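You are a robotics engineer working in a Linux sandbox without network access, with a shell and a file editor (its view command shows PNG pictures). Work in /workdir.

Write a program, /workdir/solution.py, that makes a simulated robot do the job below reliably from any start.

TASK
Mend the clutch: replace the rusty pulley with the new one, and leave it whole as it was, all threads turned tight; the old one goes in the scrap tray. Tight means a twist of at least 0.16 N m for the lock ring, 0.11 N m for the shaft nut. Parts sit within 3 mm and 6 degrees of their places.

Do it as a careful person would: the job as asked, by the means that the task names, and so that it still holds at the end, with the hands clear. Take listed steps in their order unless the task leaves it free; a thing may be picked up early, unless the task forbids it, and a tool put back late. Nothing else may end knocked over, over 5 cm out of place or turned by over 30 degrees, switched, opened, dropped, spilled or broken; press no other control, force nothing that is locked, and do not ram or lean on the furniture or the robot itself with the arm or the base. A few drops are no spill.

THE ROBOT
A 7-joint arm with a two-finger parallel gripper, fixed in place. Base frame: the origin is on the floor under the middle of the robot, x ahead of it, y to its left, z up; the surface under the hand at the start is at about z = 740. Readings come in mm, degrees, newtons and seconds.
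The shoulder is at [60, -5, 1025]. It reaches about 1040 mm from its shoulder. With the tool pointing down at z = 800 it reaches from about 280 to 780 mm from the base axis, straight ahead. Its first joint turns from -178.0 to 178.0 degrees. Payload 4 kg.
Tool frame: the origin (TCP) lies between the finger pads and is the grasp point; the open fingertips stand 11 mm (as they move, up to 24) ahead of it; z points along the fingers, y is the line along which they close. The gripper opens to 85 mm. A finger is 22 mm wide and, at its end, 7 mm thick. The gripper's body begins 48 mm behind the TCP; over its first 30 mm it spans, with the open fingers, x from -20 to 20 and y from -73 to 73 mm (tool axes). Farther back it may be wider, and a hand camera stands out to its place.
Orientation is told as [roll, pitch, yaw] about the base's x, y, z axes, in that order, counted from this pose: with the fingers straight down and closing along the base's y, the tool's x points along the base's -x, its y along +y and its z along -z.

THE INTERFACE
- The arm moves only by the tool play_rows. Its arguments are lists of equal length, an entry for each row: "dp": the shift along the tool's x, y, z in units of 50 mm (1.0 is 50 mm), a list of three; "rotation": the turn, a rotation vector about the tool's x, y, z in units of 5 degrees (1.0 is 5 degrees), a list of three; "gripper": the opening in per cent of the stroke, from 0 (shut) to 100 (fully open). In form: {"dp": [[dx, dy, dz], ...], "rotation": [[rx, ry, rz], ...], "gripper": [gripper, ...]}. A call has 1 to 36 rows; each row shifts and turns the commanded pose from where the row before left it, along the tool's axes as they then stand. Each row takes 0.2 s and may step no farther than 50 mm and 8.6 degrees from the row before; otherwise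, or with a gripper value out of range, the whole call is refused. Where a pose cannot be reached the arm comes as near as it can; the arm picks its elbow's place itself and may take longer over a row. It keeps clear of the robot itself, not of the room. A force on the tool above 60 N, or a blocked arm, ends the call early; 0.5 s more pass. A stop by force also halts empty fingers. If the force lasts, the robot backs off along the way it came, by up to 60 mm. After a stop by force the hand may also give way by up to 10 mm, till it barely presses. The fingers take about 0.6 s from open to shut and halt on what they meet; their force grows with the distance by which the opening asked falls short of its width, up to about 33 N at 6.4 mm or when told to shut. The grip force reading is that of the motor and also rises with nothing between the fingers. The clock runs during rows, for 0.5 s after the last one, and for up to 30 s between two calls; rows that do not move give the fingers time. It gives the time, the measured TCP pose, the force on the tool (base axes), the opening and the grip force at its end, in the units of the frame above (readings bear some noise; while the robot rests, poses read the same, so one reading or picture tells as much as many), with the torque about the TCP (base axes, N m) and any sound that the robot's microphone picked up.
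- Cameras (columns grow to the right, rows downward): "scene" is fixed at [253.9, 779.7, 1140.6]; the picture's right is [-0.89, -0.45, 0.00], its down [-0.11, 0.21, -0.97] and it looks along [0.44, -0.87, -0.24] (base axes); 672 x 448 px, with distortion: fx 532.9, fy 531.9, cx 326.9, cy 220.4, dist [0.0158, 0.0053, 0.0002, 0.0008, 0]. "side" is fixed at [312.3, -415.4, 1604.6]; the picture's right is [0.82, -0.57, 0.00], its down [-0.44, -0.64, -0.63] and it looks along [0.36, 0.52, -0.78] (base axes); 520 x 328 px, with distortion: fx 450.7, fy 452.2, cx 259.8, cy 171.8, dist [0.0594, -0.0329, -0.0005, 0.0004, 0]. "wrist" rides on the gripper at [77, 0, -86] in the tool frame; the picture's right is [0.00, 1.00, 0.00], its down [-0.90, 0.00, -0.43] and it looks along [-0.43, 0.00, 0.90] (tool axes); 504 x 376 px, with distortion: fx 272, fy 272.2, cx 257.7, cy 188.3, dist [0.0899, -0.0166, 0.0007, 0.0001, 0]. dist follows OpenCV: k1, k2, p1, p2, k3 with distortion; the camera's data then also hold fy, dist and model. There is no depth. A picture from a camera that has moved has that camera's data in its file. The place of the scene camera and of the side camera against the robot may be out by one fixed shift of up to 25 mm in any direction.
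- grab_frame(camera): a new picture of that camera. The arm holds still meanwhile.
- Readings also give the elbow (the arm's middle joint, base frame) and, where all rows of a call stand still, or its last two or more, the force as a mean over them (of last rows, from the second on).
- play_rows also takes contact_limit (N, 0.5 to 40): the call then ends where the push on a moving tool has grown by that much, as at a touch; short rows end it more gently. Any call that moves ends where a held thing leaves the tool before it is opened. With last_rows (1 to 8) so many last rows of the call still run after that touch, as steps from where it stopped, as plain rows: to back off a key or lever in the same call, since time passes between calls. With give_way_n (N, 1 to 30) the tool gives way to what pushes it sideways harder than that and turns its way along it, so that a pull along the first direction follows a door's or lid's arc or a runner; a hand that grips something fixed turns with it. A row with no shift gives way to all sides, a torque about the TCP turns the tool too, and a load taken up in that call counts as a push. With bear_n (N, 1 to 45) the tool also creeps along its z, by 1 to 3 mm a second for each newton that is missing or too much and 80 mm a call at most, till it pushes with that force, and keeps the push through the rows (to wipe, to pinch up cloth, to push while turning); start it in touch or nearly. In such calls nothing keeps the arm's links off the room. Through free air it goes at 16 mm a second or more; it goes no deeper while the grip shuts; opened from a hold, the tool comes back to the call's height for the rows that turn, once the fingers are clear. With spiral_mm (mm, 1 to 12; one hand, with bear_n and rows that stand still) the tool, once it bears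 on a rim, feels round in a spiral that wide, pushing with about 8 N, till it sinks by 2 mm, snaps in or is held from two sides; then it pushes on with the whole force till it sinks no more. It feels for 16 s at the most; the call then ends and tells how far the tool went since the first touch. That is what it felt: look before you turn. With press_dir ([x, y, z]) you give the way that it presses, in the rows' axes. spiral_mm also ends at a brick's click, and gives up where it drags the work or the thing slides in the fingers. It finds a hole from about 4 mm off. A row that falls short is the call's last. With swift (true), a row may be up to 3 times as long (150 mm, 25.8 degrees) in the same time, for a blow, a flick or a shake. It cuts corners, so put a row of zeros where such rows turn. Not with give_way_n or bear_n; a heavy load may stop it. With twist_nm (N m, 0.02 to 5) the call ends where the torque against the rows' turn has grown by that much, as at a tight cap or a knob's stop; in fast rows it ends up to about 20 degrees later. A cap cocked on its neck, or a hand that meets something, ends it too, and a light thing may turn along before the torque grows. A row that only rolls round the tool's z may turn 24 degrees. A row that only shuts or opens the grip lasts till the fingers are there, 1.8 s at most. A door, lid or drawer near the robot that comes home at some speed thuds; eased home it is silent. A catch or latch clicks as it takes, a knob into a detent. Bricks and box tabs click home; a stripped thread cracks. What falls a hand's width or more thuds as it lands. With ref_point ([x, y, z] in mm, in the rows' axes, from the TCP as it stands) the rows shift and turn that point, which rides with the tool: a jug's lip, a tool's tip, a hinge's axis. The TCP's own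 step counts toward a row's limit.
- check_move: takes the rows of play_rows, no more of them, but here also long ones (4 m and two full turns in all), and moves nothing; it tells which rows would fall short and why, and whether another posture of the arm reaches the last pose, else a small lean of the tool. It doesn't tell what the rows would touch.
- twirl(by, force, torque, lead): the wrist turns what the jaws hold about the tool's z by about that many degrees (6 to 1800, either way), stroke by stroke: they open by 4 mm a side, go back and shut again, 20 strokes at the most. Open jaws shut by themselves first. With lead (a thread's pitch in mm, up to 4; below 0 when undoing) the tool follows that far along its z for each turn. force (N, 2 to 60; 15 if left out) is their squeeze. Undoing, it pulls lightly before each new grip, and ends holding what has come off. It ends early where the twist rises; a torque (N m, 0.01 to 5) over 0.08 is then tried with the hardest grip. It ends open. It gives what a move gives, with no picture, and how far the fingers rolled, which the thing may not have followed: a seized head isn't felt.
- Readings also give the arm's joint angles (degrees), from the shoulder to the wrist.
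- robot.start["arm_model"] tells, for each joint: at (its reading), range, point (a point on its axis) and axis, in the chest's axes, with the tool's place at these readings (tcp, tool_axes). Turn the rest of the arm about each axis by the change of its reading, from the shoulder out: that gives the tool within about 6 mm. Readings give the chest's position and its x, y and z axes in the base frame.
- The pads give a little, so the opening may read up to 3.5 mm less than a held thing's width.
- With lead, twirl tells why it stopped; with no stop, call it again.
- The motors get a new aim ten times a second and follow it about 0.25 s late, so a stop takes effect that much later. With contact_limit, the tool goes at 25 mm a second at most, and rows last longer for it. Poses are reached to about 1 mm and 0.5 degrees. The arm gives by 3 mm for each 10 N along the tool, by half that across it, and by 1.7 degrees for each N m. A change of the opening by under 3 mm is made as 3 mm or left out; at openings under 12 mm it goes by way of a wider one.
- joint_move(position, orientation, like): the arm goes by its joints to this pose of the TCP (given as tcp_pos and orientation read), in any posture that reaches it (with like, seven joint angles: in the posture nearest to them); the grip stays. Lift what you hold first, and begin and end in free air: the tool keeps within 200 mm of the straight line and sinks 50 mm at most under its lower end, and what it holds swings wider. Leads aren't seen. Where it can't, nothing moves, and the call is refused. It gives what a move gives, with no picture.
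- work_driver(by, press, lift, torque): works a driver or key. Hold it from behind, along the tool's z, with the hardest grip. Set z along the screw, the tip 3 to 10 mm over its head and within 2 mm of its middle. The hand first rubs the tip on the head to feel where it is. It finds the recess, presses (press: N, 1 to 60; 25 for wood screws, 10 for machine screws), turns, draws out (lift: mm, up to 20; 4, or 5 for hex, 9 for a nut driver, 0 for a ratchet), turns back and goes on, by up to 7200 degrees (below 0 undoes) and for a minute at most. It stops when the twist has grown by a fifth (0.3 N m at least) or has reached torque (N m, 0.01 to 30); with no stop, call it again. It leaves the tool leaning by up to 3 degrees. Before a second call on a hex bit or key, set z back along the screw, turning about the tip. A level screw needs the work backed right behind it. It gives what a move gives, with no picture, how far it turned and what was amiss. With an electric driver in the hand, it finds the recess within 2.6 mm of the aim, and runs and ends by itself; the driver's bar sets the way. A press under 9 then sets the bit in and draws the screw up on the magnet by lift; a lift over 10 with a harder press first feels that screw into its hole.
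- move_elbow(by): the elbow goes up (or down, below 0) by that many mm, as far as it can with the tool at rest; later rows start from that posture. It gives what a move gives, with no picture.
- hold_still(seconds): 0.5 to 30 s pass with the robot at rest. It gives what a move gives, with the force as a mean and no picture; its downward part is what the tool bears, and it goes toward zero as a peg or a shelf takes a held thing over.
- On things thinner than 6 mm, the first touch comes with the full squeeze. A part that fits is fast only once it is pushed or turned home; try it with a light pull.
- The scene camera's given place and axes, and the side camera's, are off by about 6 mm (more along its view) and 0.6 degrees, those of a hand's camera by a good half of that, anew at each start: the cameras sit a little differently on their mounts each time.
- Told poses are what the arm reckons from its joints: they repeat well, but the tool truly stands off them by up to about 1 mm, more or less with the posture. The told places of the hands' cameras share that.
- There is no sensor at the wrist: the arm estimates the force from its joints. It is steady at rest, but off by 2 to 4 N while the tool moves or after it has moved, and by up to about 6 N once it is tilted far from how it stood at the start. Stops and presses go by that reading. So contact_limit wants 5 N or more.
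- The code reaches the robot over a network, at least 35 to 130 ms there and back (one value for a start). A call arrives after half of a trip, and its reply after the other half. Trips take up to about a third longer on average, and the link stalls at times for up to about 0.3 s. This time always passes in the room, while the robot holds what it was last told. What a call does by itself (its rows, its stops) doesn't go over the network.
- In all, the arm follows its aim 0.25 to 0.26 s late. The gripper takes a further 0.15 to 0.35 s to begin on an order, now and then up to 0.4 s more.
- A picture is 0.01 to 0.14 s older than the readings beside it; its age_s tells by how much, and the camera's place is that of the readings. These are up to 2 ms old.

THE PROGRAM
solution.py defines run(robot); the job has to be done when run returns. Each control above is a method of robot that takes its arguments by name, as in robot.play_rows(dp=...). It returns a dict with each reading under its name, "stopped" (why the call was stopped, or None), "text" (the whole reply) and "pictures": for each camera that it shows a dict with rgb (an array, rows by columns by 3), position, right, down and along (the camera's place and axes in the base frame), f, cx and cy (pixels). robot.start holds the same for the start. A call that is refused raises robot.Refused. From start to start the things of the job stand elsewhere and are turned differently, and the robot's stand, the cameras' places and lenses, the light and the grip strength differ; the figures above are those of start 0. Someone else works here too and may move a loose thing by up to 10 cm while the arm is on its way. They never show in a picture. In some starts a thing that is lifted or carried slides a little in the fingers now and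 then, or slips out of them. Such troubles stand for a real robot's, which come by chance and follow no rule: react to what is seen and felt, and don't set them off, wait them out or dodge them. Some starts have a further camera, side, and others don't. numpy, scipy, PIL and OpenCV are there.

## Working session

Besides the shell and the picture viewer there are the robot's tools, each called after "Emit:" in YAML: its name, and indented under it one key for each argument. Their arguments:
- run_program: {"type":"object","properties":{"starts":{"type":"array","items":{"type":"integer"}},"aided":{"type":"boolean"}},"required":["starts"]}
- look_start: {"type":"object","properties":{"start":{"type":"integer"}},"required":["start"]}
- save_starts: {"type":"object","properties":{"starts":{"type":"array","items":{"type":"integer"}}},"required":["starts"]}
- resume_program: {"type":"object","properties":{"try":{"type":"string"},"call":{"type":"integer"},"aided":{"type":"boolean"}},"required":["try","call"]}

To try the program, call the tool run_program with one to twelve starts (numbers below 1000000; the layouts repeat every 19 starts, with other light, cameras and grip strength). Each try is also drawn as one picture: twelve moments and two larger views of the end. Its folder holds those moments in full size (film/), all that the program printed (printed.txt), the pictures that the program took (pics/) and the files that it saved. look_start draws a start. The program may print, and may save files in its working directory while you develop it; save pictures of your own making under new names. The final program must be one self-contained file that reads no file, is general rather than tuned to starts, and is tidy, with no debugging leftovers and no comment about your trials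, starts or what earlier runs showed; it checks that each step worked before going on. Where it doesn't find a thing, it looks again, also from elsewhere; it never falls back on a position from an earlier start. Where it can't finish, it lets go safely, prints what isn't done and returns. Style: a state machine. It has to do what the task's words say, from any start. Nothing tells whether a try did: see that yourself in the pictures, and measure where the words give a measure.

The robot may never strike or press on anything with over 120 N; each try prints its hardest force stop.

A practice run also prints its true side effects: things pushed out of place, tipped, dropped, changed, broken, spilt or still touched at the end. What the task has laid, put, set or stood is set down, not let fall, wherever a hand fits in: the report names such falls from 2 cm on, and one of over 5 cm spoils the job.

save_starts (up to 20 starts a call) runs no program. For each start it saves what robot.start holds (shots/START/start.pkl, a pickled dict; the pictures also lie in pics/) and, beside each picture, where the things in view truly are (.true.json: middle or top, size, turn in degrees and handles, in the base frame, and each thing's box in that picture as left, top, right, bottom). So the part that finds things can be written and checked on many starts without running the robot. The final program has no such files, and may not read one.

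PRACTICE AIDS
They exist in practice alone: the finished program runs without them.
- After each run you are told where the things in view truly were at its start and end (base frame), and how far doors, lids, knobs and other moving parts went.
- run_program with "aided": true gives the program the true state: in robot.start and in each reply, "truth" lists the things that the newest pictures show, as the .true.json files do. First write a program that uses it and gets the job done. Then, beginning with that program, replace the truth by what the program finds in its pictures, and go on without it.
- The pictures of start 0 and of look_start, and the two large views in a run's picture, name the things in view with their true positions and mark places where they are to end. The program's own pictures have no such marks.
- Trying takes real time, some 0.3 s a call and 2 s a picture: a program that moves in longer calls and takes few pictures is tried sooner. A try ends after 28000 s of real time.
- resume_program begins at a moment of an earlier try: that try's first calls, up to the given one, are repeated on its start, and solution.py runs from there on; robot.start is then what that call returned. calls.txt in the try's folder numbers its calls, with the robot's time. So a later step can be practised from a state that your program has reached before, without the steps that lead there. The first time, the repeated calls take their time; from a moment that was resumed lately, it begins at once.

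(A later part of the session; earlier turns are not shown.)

```bash
cd /workdir; grep -n "twirl" runs/044_start*/log.txt | grep "lead': -1.5" | sed "s/runs.044_//; s/.log.txt:[0-9]*: *twirl {'by': -720, 'force': 20, 'lead': -1.5}//"; sed -n 69,90p runs/044_start5/calls.txt; sed -n '/== remove_ring/,$p' runs/044_start5/log.txt | cut -c1-250 | head -20; ls runs/044_start5/film
```

```text
start0 [660.9  30.1 905.7] 359 61.9 -720.0 
start0 [660.8  29.6 912.6] 359 42.2 -360.0 it has come off its thread and is still held
start10 [660.8 129.4 907.4] 359 62.8 -720.0 
start10 [661.5 129.1 910.3] 348 62.8 -530.0 
start10 [661.5 129.6 909.7] 220 61.6 -213.0 it turns too hard, or the strokes slip, at about 0.80 N m
start10 [660.9 129.7 910.5] 221 62.8 -431.0 it turns too hard, or the strokes slip, at about 0.77 N m
start14 [661.  180.1 906.1] 360 63.3 -720.0 
start14 [660.9 181.2 910.2] 255 62.9 -618.0 
start14 [660.7 180.6 910. ] 219 62.9 -245.0 it turns too hard, or the strokes slip, at about 0.59 N m
start14 [660.6 180.9 910.6] 256 62.9 -460.0 
start17 [610.4 180.4 906.4] 360 62.0 -720.0 
start17 [610.7 180.2 909. ] 379 61.6 -560.0 
start17 [611.3 181.  907.3] 230 62.0 -193.0 it turns too hard, or the strokes slip, at about 0.97 N m
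start17 [611.  180.9 909.2] 230 62.8 -223.0 it turns too hard, or the strokes slip, at about 0.96 N m
start2 [710.2 -19.5 907.9] 350 61.6 -711.0 
start2 [710.7 -19.2 913.1] 350 42.1 -540.0 it has come off its thread and is still held
start3 [661.   80.  906.4] 359 61.6 -720.0 
start3 [659.8  79.7 908.6] 368 62.4 -550.0 
start3 [661.1  80.  909.4] 191 61.6 -366.0 
start4 [ 610.8 -119.6  906.1] 360 61.9 -720.0 
start4 [ 610.4 -119.8  909.9] 212 62.7 -634.0 
start4 [ 611.7 -119.1  909.5] 210 62.7 -394.0 it turns too hard, or the strokes slip, at about 0.64 N m
start5 [661.   80.4 906.7] 359 62.0 -720.0 
start5 [660.7  80.5 909.7] 218 62.9 -641.0 
start5 [661.7  81.3 908.5] 220 62.0 -223.0 it turns too hard, or the strokes slip, at about 0.73 N m
start5 [661.3  80.3 909. ] 189 62.9 -249.0 it turns too hard, or the strokes slip, at about 0.75 N m
start6 [660.6  30.9 906.3] 360 61.9 -720.0 
start6 [660.5  30.7 909.6] 359 62.5 -540.0 
start6 [661.4  31.  909.2] 210 61.6 -193.0 it turns too hard, or the strokes slip, at about 0.92 N m
start6 [661.2  30.7 908.6] 212 62.8 -223.0 it turns too hard, or the strokes slip, at about 0.92 N m
start7 [661.5  81.1 907.2] 359 62.0 -720.0 
start7 [661.1  80.8 913.8] 369 42.1 -370.0 it has come off its thread and is still held
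start8 [611.8 -18.9 907.9] 359 62.6 -720.0 
start8 [610.8 -18.5 915.6] 369 42.1 -550.0 it has come off its thread and is still held
start9 [661.7  29.8 906.8] 359 61.9 -720.0 
start9 [661.1  29.4 914.6] 359 42.2 -360.0 it has come off its thread and is still held
69 322.7 s grab_frame
70 326.7 s play_rows
71 326.7 s grab_frame
72 328.4 s play_rows
73 329.6 s play_rows
74 331.5 s play_rows
75 402.8 s twirl
76 404.4 s play_rows
77 410.3 s play_rows
78 489.1 s twirl
79 490.6 s play_rows
80 492.9 s play_rows
81 540.1 s twirl
82 541.6 s play_rows
83 544.0 s play_rows
84 593.9 s twirl
85 595.5 s play_rows
86 597.2 s play_rows
87 598.5 s play_rows
88 600.3 s play_rows
89 600.4 s grab_frame
== remove_ring call 69 t=322.5 axis [661.   80.5 853.6] new [713, 305, 762] y126 t0 | drive [411, -44, 753] y-90 t0 | shaft [412, 80, 744] y-90 t0 | rusty [661, 80, 866] y-90 t0 | scrap [681, -135, 763] y-90 t0 | small [661, 80, 833] y-90 t0 | lock [
   recentre lock ring [661.   79.9 879.6] 0.77
   twirl {'by': -720, 'force': 20, 'lead': -1.5} [661.   80.4 906.7] 359 62.0 -720.0 
   twirl {'by': -720, 'force': 20, 'lead': -1.5} [660.7  80.5 909.7] 218 62.9 -641.0 
   twirl {'by': -720, 'force': 20, 'lead': -1.5} [661.7  81.3 908.5] 220 62.0 -223.0 it turns too hard, or the strokes slip, at about 0.73 N m
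   twirl {'by': -720, 'force': 20, 'lead': -1.5} [661.3  80.3 909. ] 189 62.9 -249.0 it turns too hard, or the strokes slip, at about 0.75 N m
   take lock ring [661.3  80.3 909.1] 42.0 32.5
   pull 7.8 [-1.2, -1.0, -0.7]
   stop: stopped in row 5: the held thing left the tool; the commanded pose is now the measured one [661.4  80.5 925.7]
   stop: stopped in row 6: the force on the tool changed by as much as was asked; the commanded pose now lies on the ro [661.5  80.5 926.2]
Not done: the lock ring hangs on the shaft
== remove_ring call 89 t=600.3 axis [661.   80.5 853.6] new [713, 305, 762] y126 t0 | drive [411, -44, 753] y-90 t0 | shaft [412, 80, 744] y-90 t0 | rusty [661, 80, 866] y-90 t0 | scrap [681, -135, 763] y-90 t0 | small [661, 80, 833] y-90 t0 | lock [
00_0s.png
01_9s.png
02_26s.png
03_37s.png
04_49s.png
05_121s.png
06_187s.png
07_285s.png
08_309s.png
09_403s.png
10_594s.png
11_600s.png
```

View /workdir/runs/044_start5/film.png

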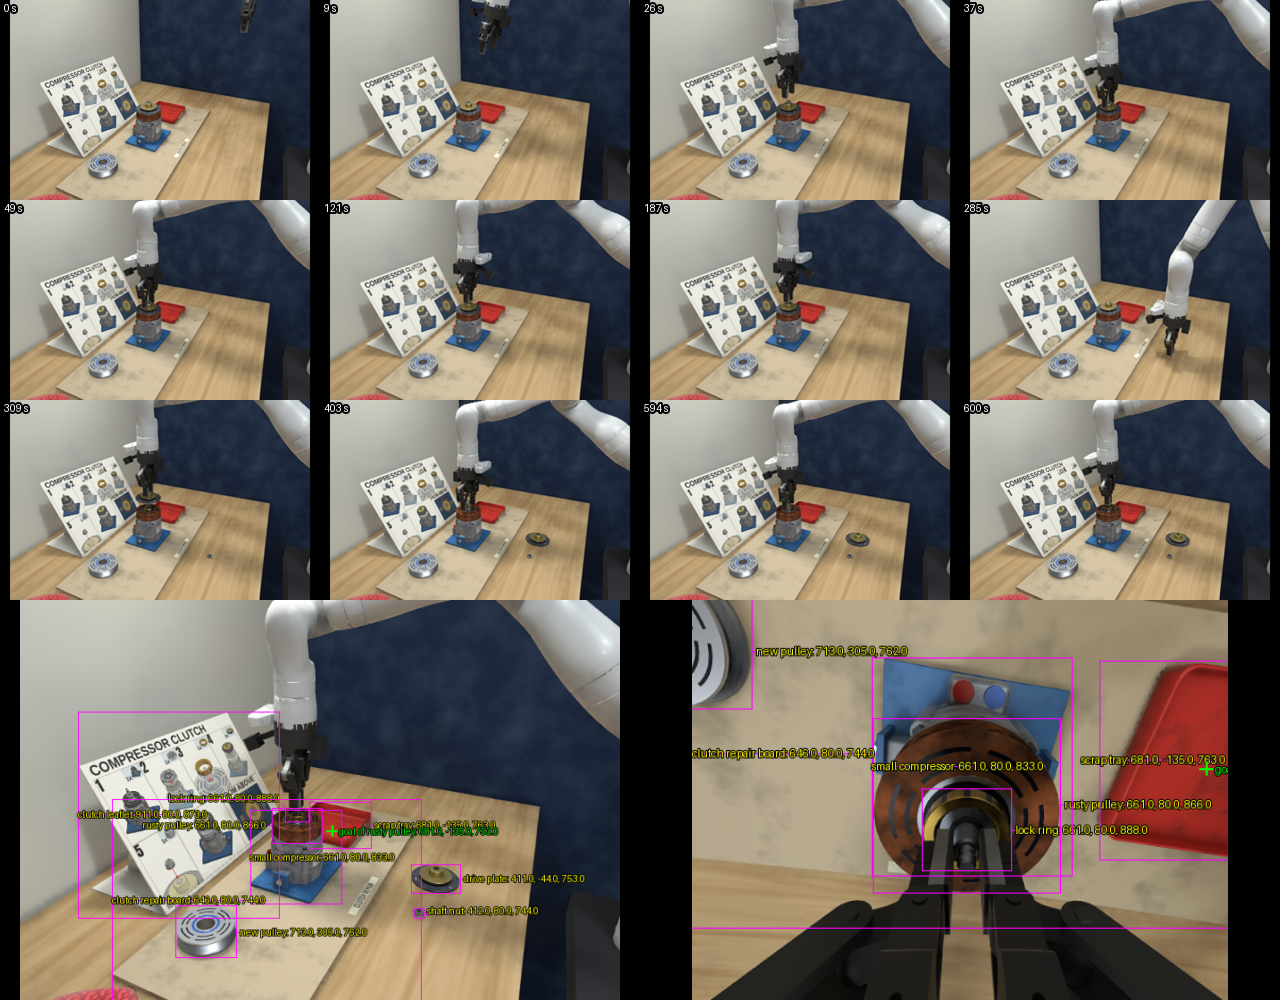

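```bash
cd /workdir; ls; wc -l src/*; cat src/a_head.py src/b_vision.py
```

```text
dev
pics
runs
shots
solution.py
src
start0
  134 src/a_head.py
  104 src/b_vision.py
  161 src/c_arm.py
  663 src/d_job.py
   58 src/debug.py
   11 src/mk.py
 1131 total
"""Mend the compressor clutch: strip it, swap the pulley and build it up again.

Lengths are in mm and angles in degrees, in the base frame. The place of a
round part is the middle of its underside.
"""
import math
from dataclasses import dataclass, field

import cv2
import numpy as np
from scipy.spatial.transform import Rotation

UP = np.array([0.0, 0.0, 1.0])
LEVEL = np.eye(3)

# The robot.
FINGERS_DOWN = np.diag([-1.0, 1.0, -1.0])
SHOULDER = np.array([60.0, 0.0, 1025.0])
ARM_SPAN = 718.0          # shoulder to wrist, with the elbow still a little bent
HAND_LENGTH = 309.5       # wrist to TCP
STROKE = 85.0
TABLE = 740.0
HOVER = 50.0              # the hand looks at a thing from this far over its grip

# The clutch: heights above the seat of the pulley.
TABLE_TOP = -113.0
BOARD_TOP = -104.0
TRAY_FLOOR = -100.0
COIL_TOP = 16.0
SHAFT_TIP = 63.0
CLEAR = 122.0             # with the TCP this high, whatever it holds passes over the shaft

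# The pulley, and how it rests askew on the nose of the compressor.
RIM = 47.7
THICK = 26.0
PERCH_HEIGHT = 29.7
PERCH_TILT = 19.0

# Tints, as weights of the logarithms of red, green and blue.
YELLOW = np.array([0.5, 0.5, -1.0])
RED = np.array([1.0, -1.0, 0.0])


class Setback(Exception):
    """A step did not work."""


@dataclass(frozen=True)
class Looks:
    """How a round thing is known; circles are (radius, height above its place)."""
    edges: tuple              # the circles along which it shows an edge
    tints: tuple              # (circle, tint): together they come to at least
    least_tint: float
    least_score: float


NUT_LOOKS = Looks(((4.0, 9.0), (7.4, 9.0), (9.0, 1.0)), (((15.0, 0.0), YELLOW), ((5.5, 9.0), -YELLOW)), 0.12, 0.25)
RING_LOOKS = Looks(((15.0, 9.0), (20.7, 9.0)), (((18.0, 9.0), YELLOW),), 0.25, 0.25)
PLATE_LOOKS = Looks(((47.1, 4.0), (31.9, 12.7), (14.0, 27.0)),
                    (((24.0, 12.7), YELLOW), ((41.0, 4.0), -YELLOW)), 0.3, 0.2)
PULLEY_EDGES = tuple((radius, THICK) for radius in (15.2, 18.9, 22.6, 47.4))
NEW_LOOKS = Looks(PULLEY_EDGES, (((20.7, THICK), -YELLOW), ((35.0, THICK), -RED)), 0.0, 0.3)
RUSTY_LOOKS = Looks(PULLEY_EDGES, (((35.0, THICK), RED), ((20.7, THICK), -RED)), 0.15, 0.25)


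@dataclass(eq=False)
class Part:
    name: str
    looks: Looks
    seat: float               # height of its place on the clutch
    height: float
    width: float              # opening of the jaws that hold it
    depth: float              # TCP above its place when it is held
    shelf: float = 0.0        # height at which the open fingertips land on it or beside it
    aside: float = 0.0        # its axis from the TCP, along the tool's y
    pitch: float = 0.0
    turns: float = 0.0        # from the start of its thread to its seat
    tight: float = 0.0        # the twist that it has to hold, in N m
    place: np.ndarray = None  # where it lies; None while it is on the clutch
    yaw: float = 180.0        # of the hand that laid it there
    error: np.ndarray = field(default_factory=lambda: np.zeros(3))  # of the camera on it, in tool axes


def sin(angle):
    return math.sin(math.radians(angle))


def cos(angle):
    return math.cos(math.radians(angle))


def heading(angle):
    return np.array([cos(angle), sin(angle), 0.0])


def turn(axis, angle):
    return Rotation.from_rotvec(np.asarray(axis) * math.radians(angle)).as_matrix()


def bearing(point):
    """The direction in which a point lies from the shoulder."""
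    return math.degrees(math.atan2(point[1] - SHOULDER[1], point[0] - SHOULDER[0]))


def apart(a, b):
    return float(np.linalg.norm((a - b)[:2]))


def upright(yaw):
    return turn(UP, yaw) @ FINGERS_DOWN


def yaw_of(rot):
    return math.degrees(math.atan2(-rot[1, 0], -rot[0, 0])) % 360


def lean(direction, angle):
    """The turn that swings the fingertips of an upright hand toward a direction."""
    return turn(heading(direction - 90), angle)


def lean_to_reach(point):
    """The least outward lean with which the hand gets to a point."""
    for angle in range(30):
        swing = lean(bearing(point), angle)
        if np.linalg.norm(point + swing @ UP * HAND_LENGTH - SHOULDER) <= ARM_SPAN:
            break
    return swing


def tip_ahead(width):
    """How far the fingertips stand ahead of the TCP at an opening."""
    return 24.0 - 53.6 * (1 - math.sqrt(1 - ((width / 2 - 5.2) / 57) ** 2))


# ---------------------------------------------------------------- seeing

def grid(middle, half, pixel, frame=LEVEL):
    y, x = np.mgrid[-half:half + 1, -half:half + 1] * pixel
    return middle + x[..., None] * frame[:, 0] + y[..., None] * frame[:, 1]


def plan_view(picture, middle, half, pixel, frame=LEVEL):
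    """A square of a plane, redrawn as if seen from straight above, and what of it is in view."""
    image = picture["log"]
    rays = grid(middle, half, pixel, frame) - picture["position"]
    far = np.maximum(rays @ picture["along"], 1.0)
    u, v = rays @ picture["right"] / far, rays @ picture["down"] / far
    k1, k2, p1, p2, k3 = picture.get("dist", [0.0] * 5)
    r2 = np.minimum(u * u + v * v, 3.0)
    radial = 1 + r2 * (k1 + r2 * (k2 + r2 * k3))
    column = picture["cx"] + picture["f"] * (u * radial + 2 * p1 * u * v + p2 * (r2 + 2 * u * u))
    row = picture["cy"] + picture.get("fy", picture["f"]) * (v * radial + p1 * (r2 + 2 * v * v) + 2 * p2 * u * v)
    seen = (r2 < 3) & (column > 1) & (column < image.shape[1] - 2) & (row > 1) & (row < image.shape[0] - 2)
    view = cv2.remap(image, column.astype(np.float32), row.astype(np.float32), cv2.INTER_LINEAR,
                     borderMode=cv2.BORDER_REPLICATE)
    return view, seen


def fit_scores(picture, looks, middle, half, pixel, frame):
    """For each place round the middle, how well a thing there fits the picture (up to 1)."""
    blur = np.linalg.norm(middle - picture["position"]) / picture["f"]
    spread = max(0.6 * pixel, 0.4 * blur)

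    def survey(circle):
        radius, height = circle
        margin = int((radius + 3 * spread) / pixel) + 2
        view, seen = plan_view(picture, middle + height * frame[:, 2], half + margin, pixel, frame)
        y, x = np.mgrid[-margin:margin + 1, -margin:margin + 1] * pixel
        band = np.exp(-0.5 * ((np.hypot(x, y) - radius) / spread) ** 2)
        return view, seen, band / band.sum(), 2 * np.arctan2(y, x)

    def along(field, band):
        margin = len(band) // 2
        return cv2.filter2D(field, -1, band)[margin:-margin, margin:-margin]

    edge = tint = 0.0
    for circle in looks.edges:
        view, seen, band, doubled = survey(circle)
        gy, gx = np.gradient(cv2.GaussianBlur(view, (0, 0), 0.7), pixel / blur, axis=(0, 1))
        xx, yy, xy = (gx * gx).mean(2), (gy * gy).mean(2), (gx * gy).mean(2)
        weight = seen / (xx + yy + 0.07 ** 2)
        edge += along((xx - yy) * weight, band * np.cos(doubled)) + along(2 * xy * weight, band * np.sin(doubled))
    for circle, weights in looks.tints:
        view, _, band, _ = survey(circle)
        tint += along(view @ weights, band)
    return edge / len(looks.edges) * (tint >= looks.least_tint)


def find_round(picture, looks, near, within, frame=LEVEL, allowed=None):
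    """The best fitting place within a distance of a guess, in the guess's plane, and its score."""
    blur = np.linalg.norm(near - picture["position"]) / picture["f"]
    for pixel in (blur, 0.5 * blur):
        half = int(within / pixel) + 1
        places = grid(near, half, pixel, frame)
        scores = fit_scores(picture, looks, near, half, pixel, frame) * (allowed(places) if allowed else 1)
        near, within = places[np.unravel_index(scores.argmax(), scores.shape)], 2.5 * pixel
    return near, float(scores.max())


def find_in_depth(picture, looks, near, within, depth, frame=LEVEL):
    """Like find_round, but it also tries places nearer to the camera and farther from it."""
    ray = (near - picture["position"]) / np.linalg.norm(near - picture["position"])
    for steps, within in ((np.arange(-depth, depth + 0.1, 2.0), within), (np.arange(-1.5, 1.6, 0.5), 1.0)):
        near, score = max((find_round(picture, looks, near + ray * step, within, frame) for step in steps),
                          key=lambda fit: fit[1])
    return near, score


def find_tray(picture, near, within):
    """The middle of a red square of the tray's size, or None."""
    pixel = 2.0
    half = int((within + 110) / pixel)
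    view, seen = plan_view(picture, near + 10 * UP, half, pixel)
    red = seen & (view[..., 0] - view[..., 1] > 0.62) & (view[..., 1] - view[..., 2] < 0.3)
    red = cv2.morphologyEx(red.astype(np.uint8), cv2.MORPH_OPEN, np.ones((3, 3), np.uint8))
    best, best_fill = None, 0.85
    for outline in cv2.findContours(red, cv2.RETR_EXTERNAL, cv2.CHAIN_APPROX_SIMPLE)[0]:
        (x, y), sides, _ = cv2.minAreaRect(outline)
        if 135 < min(sides) * pixel and max(sides) * pixel < 180:
            fill = cv2.contourArea(cv2.convexHull(outline)) / (sides[0] * sides[1])
            if fill > best_fill:
                best, best_fill = near + pixel * np.array([x - half, y - half, 0.0]), fill
    return best


def is_bare(picture, spot, half):
    """Whether a square of the table is in view and of one tint all over."""
    view, seen = plan_view(picture, spot, int(half / 2), 2.0)
    tints = cv2.GaussianBlur(view, (0, 0), 1.5) @ np.stack([YELLOW, RED], 1)
    return bool(seen.all() and np.abs(tints - np.median(tints, axis=(0, 1))).max() < 0.17)


def prepared(picture, shift):
    """A picture with its camera's place put right, and its colours made fit for comparing."""
    log = np.log(picture["rgb"].astype(np.float32) + 20)
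    return dict(picture, position=np.asarray(picture["position"]) + shift, log=cv2.GaussianBlur(log, (0, 0), 0.6))
```

```bash
cd /workdir; cat src/c_arm.py
```

```text
# ---------------------------------------------------------------- moving

class Arm:
    """Moves the hand through poses and keeps the latest readings."""

    def __init__(self, robot):
        self.robot = robot
        self.note(robot.start)
        self.aim = self.pos, self.rot
        self.opening = min(self.width, STROKE)
        self.camera_shift = np.zeros(3)

    def note(self, reply):
        self.reply = reply
        self.pos = np.array(reply["tcp_pos"], float)
        self.rot = Rotation.from_euler("xyz", reply["orientation"], degrees=True).as_matrix() @ FINGERS_DOWN
        self.width = reply["gripper_width"]
        self.stopped = reply["stopped"] or ""

    @property
    def yaw(self):
        """The hand's yaw, counted on past a full turn as the wrist has it."""
        wrist = self.reply["joint angles"][6] + bearing(self.pos) + 180
        return wrist + (yaw_of(self.rot) - wrist + 180) % 360 - 180

    def look(self):
        picture = self.robot.grab_frame(camera="wrist")["pictures"]["wrist"]
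        #D D.keep(picture, self)
        return prepared(picture, self.rot @ self.camera_shift)

    def follow(self, poses, openings=None, step=25.0, swing=8.0, rest=0, **options):
        """Runs through poses (position, axes); tells whether it got to the last one unstopped."""
        pos, rot = self.aim
        rows = []
        for (goal, goal_rot), opening in zip(poses, openings or [self.opening] * len(poses)):
            twist = Rotation.from_matrix(rot.T @ goal_rot).as_rotvec()
            count = max(1, math.ceil(max(np.linalg.norm(goal - pos) / step, np.degrees(np.linalg.norm(twist)) / swing)))
            for i in range(count):
                axes = rot @ Rotation.from_rotvec(twist * i / count).as_matrix()
                rows.append(((axes.T @ (goal - pos) / count / 50).tolist(), (np.degrees(twist) / count / 5).tolist(),
                             float(np.clip(100 * opening / STROKE, 0, 100))))
            pos, rot, self.opening = goal, goal_rot, opening
        rows += [([0, 0, 0], [0, 0, 0], rows[-1][2])] * rest
        for first in range(0, len(rows), 36):
            shifts, turns, grips = (list(column) for column in zip(*rows[first:first + 36]))
            self.note(self.robot.play_rows(dp=shifts, rotation=turns, gripper=grips, **options))
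            if self.stopped:
                #D print("   stop:", self.stopped[:110], self.pos)
                self.aim = self.pos, self.rot
                return False
        self.aim = pos, rot
        return True

    def move(self, *poses, opening=None, step=25.0):
        """Goes through free air, and takes up the drift between the aim and the readings."""
        openings = None if opening is None else [opening] * len(poses)
        for _ in range(2):
            if not self.follow(poses, openings, step, rest=1):
                raise Setback("the hand was stopped on its way")
            poses = poses[-1:]
            goal, goal_rot = poses[0]
            miss = Rotation.from_matrix(self.rot @ goal_rot.T).as_rotvec()
            if np.linalg.norm(self.pos - goal) < 4 and np.degrees(np.linalg.norm(miss)) < 2:
                self.aim = (goal + self.pos) / 2, Rotation.from_rotvec(miss / 2).as_matrix() @ goal_rot
                return
            self.aim = self.pos, self.rot
        raise Setback("the hand does not get to its goal")

    def shift(self, by, **options):
        return self.follow([(self.aim[0] + by, self.aim[1])], **options)

    def roll(self, angle, **options):
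        """Turns the upright hand, clockwise from above for a positive angle."""
        return self.follow([(self.aim[0], turn(UP, -angle) @ self.aim[1])], **options)

    def grip(self, opening):
        self.follow([self.aim], [opening], rest=2)

    def feel_to(self, height, limit=6.0):
        """Sinks or rises to a height unless it twice meets something; tells whether it met anything."""
        pos, rot = self.aim
        touched = None
        for _ in range(5):
            if self.follow([(np.array([pos[0], pos[1], height]), rot)], step=2.0, contact_limit=limit):
                return False
            self.aim = np.array([pos[0], pos[1], self.pos[2]]), rot
            if touched is not None and abs(touched - self.pos[2]) < 0.8:
                break
            touched = self.pos[2]
        return True

    def feel_in(self, force, width):
        """Bears down and feels round for the hole."""
        self.follow([self.aim], rest=3, bear_n=force, spiral_mm=width)
        self.aim = self.pos, self.rot

    def twirl(self, **options):
        self.note(self.robot.twirl(**options))
        self.aim = self.pos, self.rot
        self.opening = 0.0 if self.reply["gripper_force"] > 5 else self.width
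        #D print("   twirl", options, self.pos, round(self.yaw), self.width, self.reply.get("fingers rolled"), self.stopped[:90])
        return abs(self.reply.get("fingers rolled") or 0.0)

    def unwind(self, pos, rot):
        """Goes to a pose by the joints, into the plain posture with the elbow up."""
        angles = Rotation.from_matrix(rot @ FINGERS_DOWN).as_euler("xyz", degrees=True)
        like = [bearing(pos), 40, 0, 65, 0, 75, (angles[2] - bearing(pos)) % 360 - 180]
        self.note(self.robot.joint_move(position=pos.tolist(), orientation=angles.tolist(), like=like))
        self.aim = self.pos, self.rot
        if self.stopped:
            raise Setback("the arm was stopped on its way")
        self.aim = pos, rot


class Hook:
    """Steers the hand from one side of the compressor by the tip of its lower finger.

    The tip stands `out` from the axis and `up` from the pulley's seat; the fingers
    point toward the heading `side`, downward by `slope`, and are `gap` apart.
    """

    def __init__(self, arm, axis, **stance):
        self.arm, self.axis, self.stance = arm, axis, stance

    def pose(self, out, up, slope, side, gap):
        rot = lean(side, 90 - slope) @ upright(side + 90)
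        return self.axis - out * heading(side) + up * UP - rot @ [0, gap / 2, tip_ahead(gap)], rot

    def plan(self, rows, **stance):
        """The stances on the way to a new one, row by row."""
        old, self.stance = self.stance, {**self.stance, **stance}
        return [{key: old[key] + (self.stance[key] - old[key]) * i / rows for key in old} for i in range(1, rows + 1)]

    def run(self, steps, rest=0, grip=None):
        """Runs through stances; grip is an opening, None to keep it, or "gap" to follow the gap."""
        openings = [step["gap"] if grip == "gap" else self.arm.opening if grip is None else grip for step in steps]
        self.arm.follow([self.pose(**step) for step in steps], openings, rest=rest)
        #D D.hook(self)

    def to(self, rows, rest=0, grip=None, **stance):
        self.run(self.plan(rows, **stance), rest, grip)

    @property
    def slope(self):
        return -math.degrees(math.asin(self.arm.rot[2, 2]))

    @property
    def tip(self):
        """Where the tip is, as (out, up)."""
        arm = self.arm
        tip = arm.pos + arm.rot @ [0, arm.width / 2, tip_ahead(arm.width)] - self.axis
        return -tip @ heading(self.stance["side"]), tip[2]

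    def at_rim(self, place, frame, bite, gap=THICK):
        """The pose in which the fingers reach `bite` over the near rim of a pulley."""
        side = self.stance["side"]
        rot = frame @ lean(side, 90) @ upright(side + 90)
        tip = place - frame @ ((RIM - bite) * heading(side) + (gap - THICK) / 2 * UP)
        return tip - rot @ [0, gap / 2, tip_ahead(gap)], rot
```

```bash
cd /workdir; sed -n 1,340p src/d_job.py
```

```text
# ---------------------------------------------------------------- the job

class Job:
    """The states of the repair, and the skills that they share."""

    def __init__(self, robot):
        self.arm = Arm(robot)
        self.nut = Part("shaft nut", NUT_LOOKS, seat=54.0, height=9.0, width=14.1, depth=26.0,
                        pitch=1.25, turns=6.0, tight=0.11)
        self.plate = Part("drive plate", PLATE_LOOKS, seat=26.7, height=27.0, width=28.1, depth=38.0, shelf=12.7)
        self.ring = Part("lock ring", RING_LOOKS, seat=26.0, height=9.0, width=42.2, depth=24.0,
                         pitch=1.5, turns=3.0, tight=0.16)
        self.rusty = Part("rusty pulley", RUSTY_LOOKS, seat=0.0, height=THICK, width=37.2, depth=35.0, aside=29.3)
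        self.new = Part("new pulley", NEW_LOOKS, seat=0.0, height=THICK, width=37.2, depth=35.0, aside=29.3)
        self.axis = None          # the middle of the pulley's seat
        self.tray = None
        self.spots = {}           # where the parts wait
        self.held = None

    # ---- getting about

    @property
    def side(self):
        """The heading along which the arm can point the fingers level at the clutch."""
        return bearing(self.axis) + 65

    @property
    def low_side(self):
        """The heading toward which a pulley leans when it rests askew on the nose."""
        return bearing(self.axis) + 100

    def gate(self, point):
        """Where the way to or from a point comes to the height that clears the clutch."""
        away = (point - self.axis) * [1, 1, 0]
        gate = self.axis + away * min(1.0, 150 / max(np.linalg.norm(away), 1.0))
        gate[2] = max(point[2], self.axis[2] + CLEAR)
        while np.linalg.norm(gate + HAND_LENGTH * UP - SHOULDER) > ARM_SPAN + 5:
            gate -= 5 * heading(bearing(gate))
        return gate

    def travel(self, pos, rot, opening=None):
        arm = self.arm
        way = [(pos, rot)]
        start, end = (self.gate(arm.pos), self.gate(pos)) if apart(arm.pos, pos) > 25 else (arm.pos, pos)
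        if apart(arm.pos, pos) > 25 or abs(yaw_of(rot) - arm.yaw) > 120:
            way[:0] = [(start + (end - start) * share, upright(arm.yaw + (yaw_of(rot) - arm.yaw) * share))
                       for share in (0, 0.5, 1)]
        arm.move(*way, opening=opening)
        self.check_held()

    def check_held(self):
        if self.held and abs(self.arm.width - self.held.width) > 3:
            raise Setback(f"the {self.held.name} is not in the hand")

    def overview(self, point, height):
        """A picture of a place on the table from above."""
        self.travel(point + [-0.14 * height, 0, height], lean(0, 12) @ upright(180), STROKE)
        return self.arm.look()

    # ---- loose parts

    def is_open_ground(self, places):
        away = places - self.axis
        return (np.hypot(away[..., 0], away[..., 1]) > 85) & (away[..., 0] < 150)

    def search(self, part):
        """Looks for a loose part round its last place, from several sides."""
        for offset in ([0, 0, 0], [0, 130, 0], [0, -130, 0], [-110, 0, 0], [110, 0, 0]):
            middle = part.place + offset
            middle[0] = np.clip(middle[0], 400, self.axis[0] + 20)
            picture = self.overview(middle, 270)
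            place, score = find_round(picture, part.looks, middle, 190, allowed=self.is_open_ground)
            #D print("   search", part.name, place, round(score, 2))
            if score > 0.7 * part.looks.least_score:
                part.place = place
                return
        raise Setback(f"the {part.name} is nowhere to be seen")

    def grip_pose(self, part, place):
        """The pose of the hand that holds a part at a place on the table."""
        if part.aside:
            yaw = bearing(place) + 270
        else:
            yaw = next(yaw for yaw in part.yaw + np.array([0, 60, -60, 120, -120])
                       if apart(place - 85 * heading(yaw), self.axis) > 115)
        rot = upright(yaw)
        foot = place - rot @ [0, part.aside + part.width / 2, 0]
        swing = lean_to_reach(foot + rot @ [0, part.width / 2, -part.depth - HOVER])
        return foot + swing @ rot @ [0, part.width / 2, -part.depth], swing @ rot

    def see(self, part, within):
        """Where the camera, from close by, puts a loose part; None if it is not there."""
        place, score = find_round(self.arm.look(), part.looks, part.place, within, allowed=self.is_open_ground)
        #D print("   see", part.name, place, round(score, 2))
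        return place if score > part.looks.least_score else None

    def hover(self, part):
        """Comes over a loose part and follows it till it lies still."""
        for _ in range(8):
            pos, rot = self.grip_pose(part, part.place)
            self.travel(pos + HOVER * UP, rot, part.width + 16)
            place = self.see(part, 45)
            if place is None:
                self.search(part)
                continue
            place -= (rot @ part.error) * [1, 1, 0]
            moved, part.place = apart(place, part.place), place
            if moved < 2.5:
                return
        raise Setback(f"the {part.name} is not found lying still")

    def pick(self, part):
        arm = self.arm
        for _ in range(5):
            self.hover(part)
            pos, rot = self.grip_pose(part, part.place)
            toe = (rot @ [0, -arm.width / 2, tip_ahead(arm.width)])[2]
            landing = part.place[2] + part.shelf - toe
            arm.move((np.array([pos[0], pos[1], landing + part.height - part.shelf + 5]), rot), step=10)
            arm.feel_to(landing - 14)
            error = arm.pos[2] - landing
            #D print("   landing error", round(error, 1))
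            if TABLE_TOP - 4 < part.place[2] + error - self.axis[2] < TRAY_FLOOR + 7:
                part.place = part.place + error * UP
            if abs(error) < 3:
                arm.move((pos + error * UP, rot), step=5)
                self.take(part)
                if self.held:
                    arm.shift(15 * UP, step=4)
                    arm.shift((HOVER - 15) * UP, step=10)
                    self.check_held()
                    return
            arm.move((pos + HOVER * UP, rot), opening=part.width + 16)
        raise Setback(f"the {part.name} could not be gripped")

    def take(self, part):
        self.arm.grip(0)
        self.held = part if abs(self.arm.width - part.width) < 3 else None
        #D print("   take", part.name, self.arm.pos, self.arm.width, self.arm.reply["gripper_force"])

    def let_go(self, by=12):
        self.arm.grip(self.held.width + by)
        self.held = None

    def lay(self, part, place):
        """Sets the held part down, and sees where it lies."""
        arm = self.arm
        part.yaw = 180.0
        pos, rot = self.grip_pose(part, place)
        self.travel(pos + HOVER * UP, rot)
        arm.move((pos + 14 * UP, rot), step=10)
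        landed = arm.feel_to(pos[2] - 10)
        self.check_held()
        #D print("   lay error", round(arm.pos[2] - pos[2], 1))
        if not landed or arm.pos[2] > pos[2] + 13:
            raise Setback(f"the {part.name} finds no footing")
        part.place, part.yaw = place + (arm.pos - pos) * [1, 1, 0], yaw_of(rot)
        self.let_go()
        arm.move((pos + HOVER * UP, rot), step=10)
        seen = self.see(part, 12)
        if seen is not None and apart(seen, part.place) < 2.5:
            part.error = rot.T @ (seen - part.place)
        elif seen is not None:
            part.place = seen

    def has_slid(self, part):
        """Whether the held part no longer sits in the hand as it was taken."""
        expected = self.arm.pos + self.arm.rot @ [0, part.aside, part.depth]
        place, score = find_round(self.arm.look(), part.looks, expected, 10)
        #D print("   in hand", part.name, self.arm.rot.T @ (place - expected), round(score, 2))
        return score < 0.7 * part.looks.least_score or apart(place, expected) > 4

    # ---- parts on the clutch

    def on_axis(self, height, yaw=180.0):
        return self.axis + height * UP, upright(yaw)

    def recentre(self, part):
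        """Looks at the uppermost part on the clutch, and follows the axis if it has moved."""
        for _ in range(4):
            self.travel(*self.on_axis(part.seat + part.height + 60), STROKE)
            place, score = find_round(self.arm.look(), part.looks, self.axis + part.seat * UP, 110)
            #D print("   recentre", part.name, place, round(score, 2))
            if score < part.looks.least_score:
                return False
            moved = apart(place, self.axis)
            if moved > 1:
                self.axis = place - part.seat * UP
            if moved < 4:
                return True
        return False

    def top_height(self, height, opening, aside=np.zeros(3)):
        """Feels with the fingertips for a top that should stand at a height; tells where it does."""
        arm = self.arm
        pos, rot = self.on_axis(height + tip_ahead(opening))
        self.travel(pos + aside + 45 * UP, rot, opening)
        arm.move((pos + aside + 12 * UP, rot), step=10)
        arm.feel_to(pos[2] - 16)
        found = arm.pos[2] - tip_ahead(opening) - self.axis[2]
        arm.shift(20 * UP, step=10)
        #D print("   top", height, round(found, 1))
        return found

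    def surround(self, part, lift=0.0, yaw=180.0):
        """Brings the open fingers to either side of a part on the clutch."""
        pos, rot = self.on_axis(part.seat + part.depth + lift, yaw)
        self.travel(pos + 32 * UP, rot, part.width + 16)
        self.arm.move((pos + 14 * UP, rot), step=10)
        if self.arm.feel_to(pos[2]) and self.arm.pos[2] > pos[2] + 2.5:
            raise Setback(f"the fingers do not get round the {part.name}")

    def is_fast(self):
        """Tries what the jaws hold with a light pull."""
        arm = self.arm
        before = arm.aim
        start = arm.pos[2]
        pulled = arm.follow([(np.array([*before[0][:2], start + 8]), before[1])], step=2, rest=1)
        fast = pulled and arm.pos[2] < start + 3.5
        #D print("   pull", round(arm.pos[2] - start, 1), arm.reply["force"])
        if fast:
            arm.follow([before], step=3)
        return fast

    def face_flats(self):
        """Turns the hand till its jaws shut on two flats of the nut."""
        arm = self.arm
        for _ in range(5):
            arm.grip(0)
            if arm.width < self.nut.width + 0.8:
                return
            arm.grip(self.nut.width + 10)
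            arm.roll(-13)

    def rewind(self, part, turns):
        """Centres the open fingers on a part that stands so many turns up, with the wrist in mid range."""
        self.arm.grip(part.width + 10)
        self.travel(*self.on_axis(part.seat + part.depth + turns * part.pitch, 150 + (self.arm.yaw - 150) % 60))

    def unscrew(self, part):
        arm = self.arm
        self.surround(part)
        if part is self.nut:
            self.face_flats()
        turns = 0.0
        while turns < part.turns + 4:
            turns += max(arm.twirl(by=-720, force=20, lead=-part.pitch), 180) / 360
            if "come off" in arm.stopped or turns > part.turns + 1.5:
                self.take(part)
                if self.held and not self.is_fast():
                    self.draw_off(part)
                    return
                self.held = None
            self.rewind(part, min(turns, part.turns))
        raise Setback(f"the {part.name} does not come off")

    def draw_off(self, part):
        arm = self.arm
        if arm.feel_to(self.axis[2] + SHAFT_TIP + part.depth + 10, limit=14):
            raise Setback(f"the {part.name} hangs on the shaft")
        self.travel(*self.on_axis(CLEAR))

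    def bring(self, part, height, opening=None):
        """Fetches a loose part and holds it over the axis; one that has slid is taken anew."""
        for _ in range(3):
            self.pick(part)
            self.travel(*self.on_axis(height, yaw_of(self.arm.rot) - part.yaw + 180))
            if not self.has_slid(part):
                return
            self.lay(part, self.spots[part])
        raise Setback(f"the {part.name} keeps sliding in the fingers")

    def start_thread(self, part):
        arm = self.arm
        self.bring(part, SHAFT_TIP + part.depth + 14)
        pos, rot = self.on_axis(part.seat + part.turns * part.pitch + part.depth)
        arm.move((pos + 10 * UP, rot), step=8)
        for attempt in range(3):
            arm.feel_to(pos[2] - 8)
            #D print("   thread met", arm.pos - pos)
            if attempt or arm.pos[2] > pos[2] + 2.5:
                arm.feel_in(6, 3)
            arm.shift(-3 * UP, step=1.5)
            arm.roll(120)
            self.check_held()
            if self.is_fast():
                self.let_go(10)
                part.place = None
                return
            arm.move((pos + 8 * UP, rot))
        raise Setback(f"the {part.name} does not take its thread")

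    def run_down(self, part):
        """Turns a started part down to its seat and tightens it."""
        arm = self.arm
        left = part.turns - 0.33
        for _ in range(3):
            self.surround(part, max(left, 0) * part.pitch)
            if part is self.nut:
                self.face_flats()
                arm.grip(part.width + 10)
            for _ in range(5):
                left -= arm.twirl(by=720, force=20, lead=part.pitch, torque=1.3 * part.tight) / 360
                seated = "twist" in arm.stopped
                self.rewind(part, max(left, 0))
                if seated:
                    break
            twist = self.tighten(part)
            arm.move(self.on_axis(part.seat + part.depth + 30), opening=part.width + 10, step=10)
            top = part.seat + part.height
            left = (self.top_height(top, max(part.width - 12, 10.4)) - top) / part.pitch
            if twist >= 1.4 * part.tight and left * part.pitch < 1.2:
                print(f"The {part.name} is down and holds a twist of {twist:.2f} N m.")
                return
        raise Setback(f"the {part.name} does not get tight")

    def tighten(self, part):
        """Turns on in small steps; gives the most twist that the thread held at rest."""
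        arm = self.arm
        most = 0.0
        for _ in range(7):
            arm.grip(0)
            arm.roll(5 if part is self.nut else 8, swing=2, rest=2)
            loaded = arm.reply["ft_torque"][2]
            #D w = arm.width
            arm.grip(part.width + 10)
            most = max(most, loaded - arm.reply["ft_torque"][2])
            #D print("   twist", round(loaded - arm.reply["ft_torque"][2], 2), round(arm.yaw, 1), w, D.truth(part.name))
            if most >= 1.9 * part.tight:
                break
        return most

    # ---- the pulleys

    def perch(self, away=0.0, height=PERCH_HEIGHT, tilt=PERCH_TILT):
        """Place and axes of a leaning pulley over the nose."""
        return self.axis + away * heading(self.low_side) + height * UP, lean(self.low_side, -tilt)

    def by_wall(self, part, place, frame):
```

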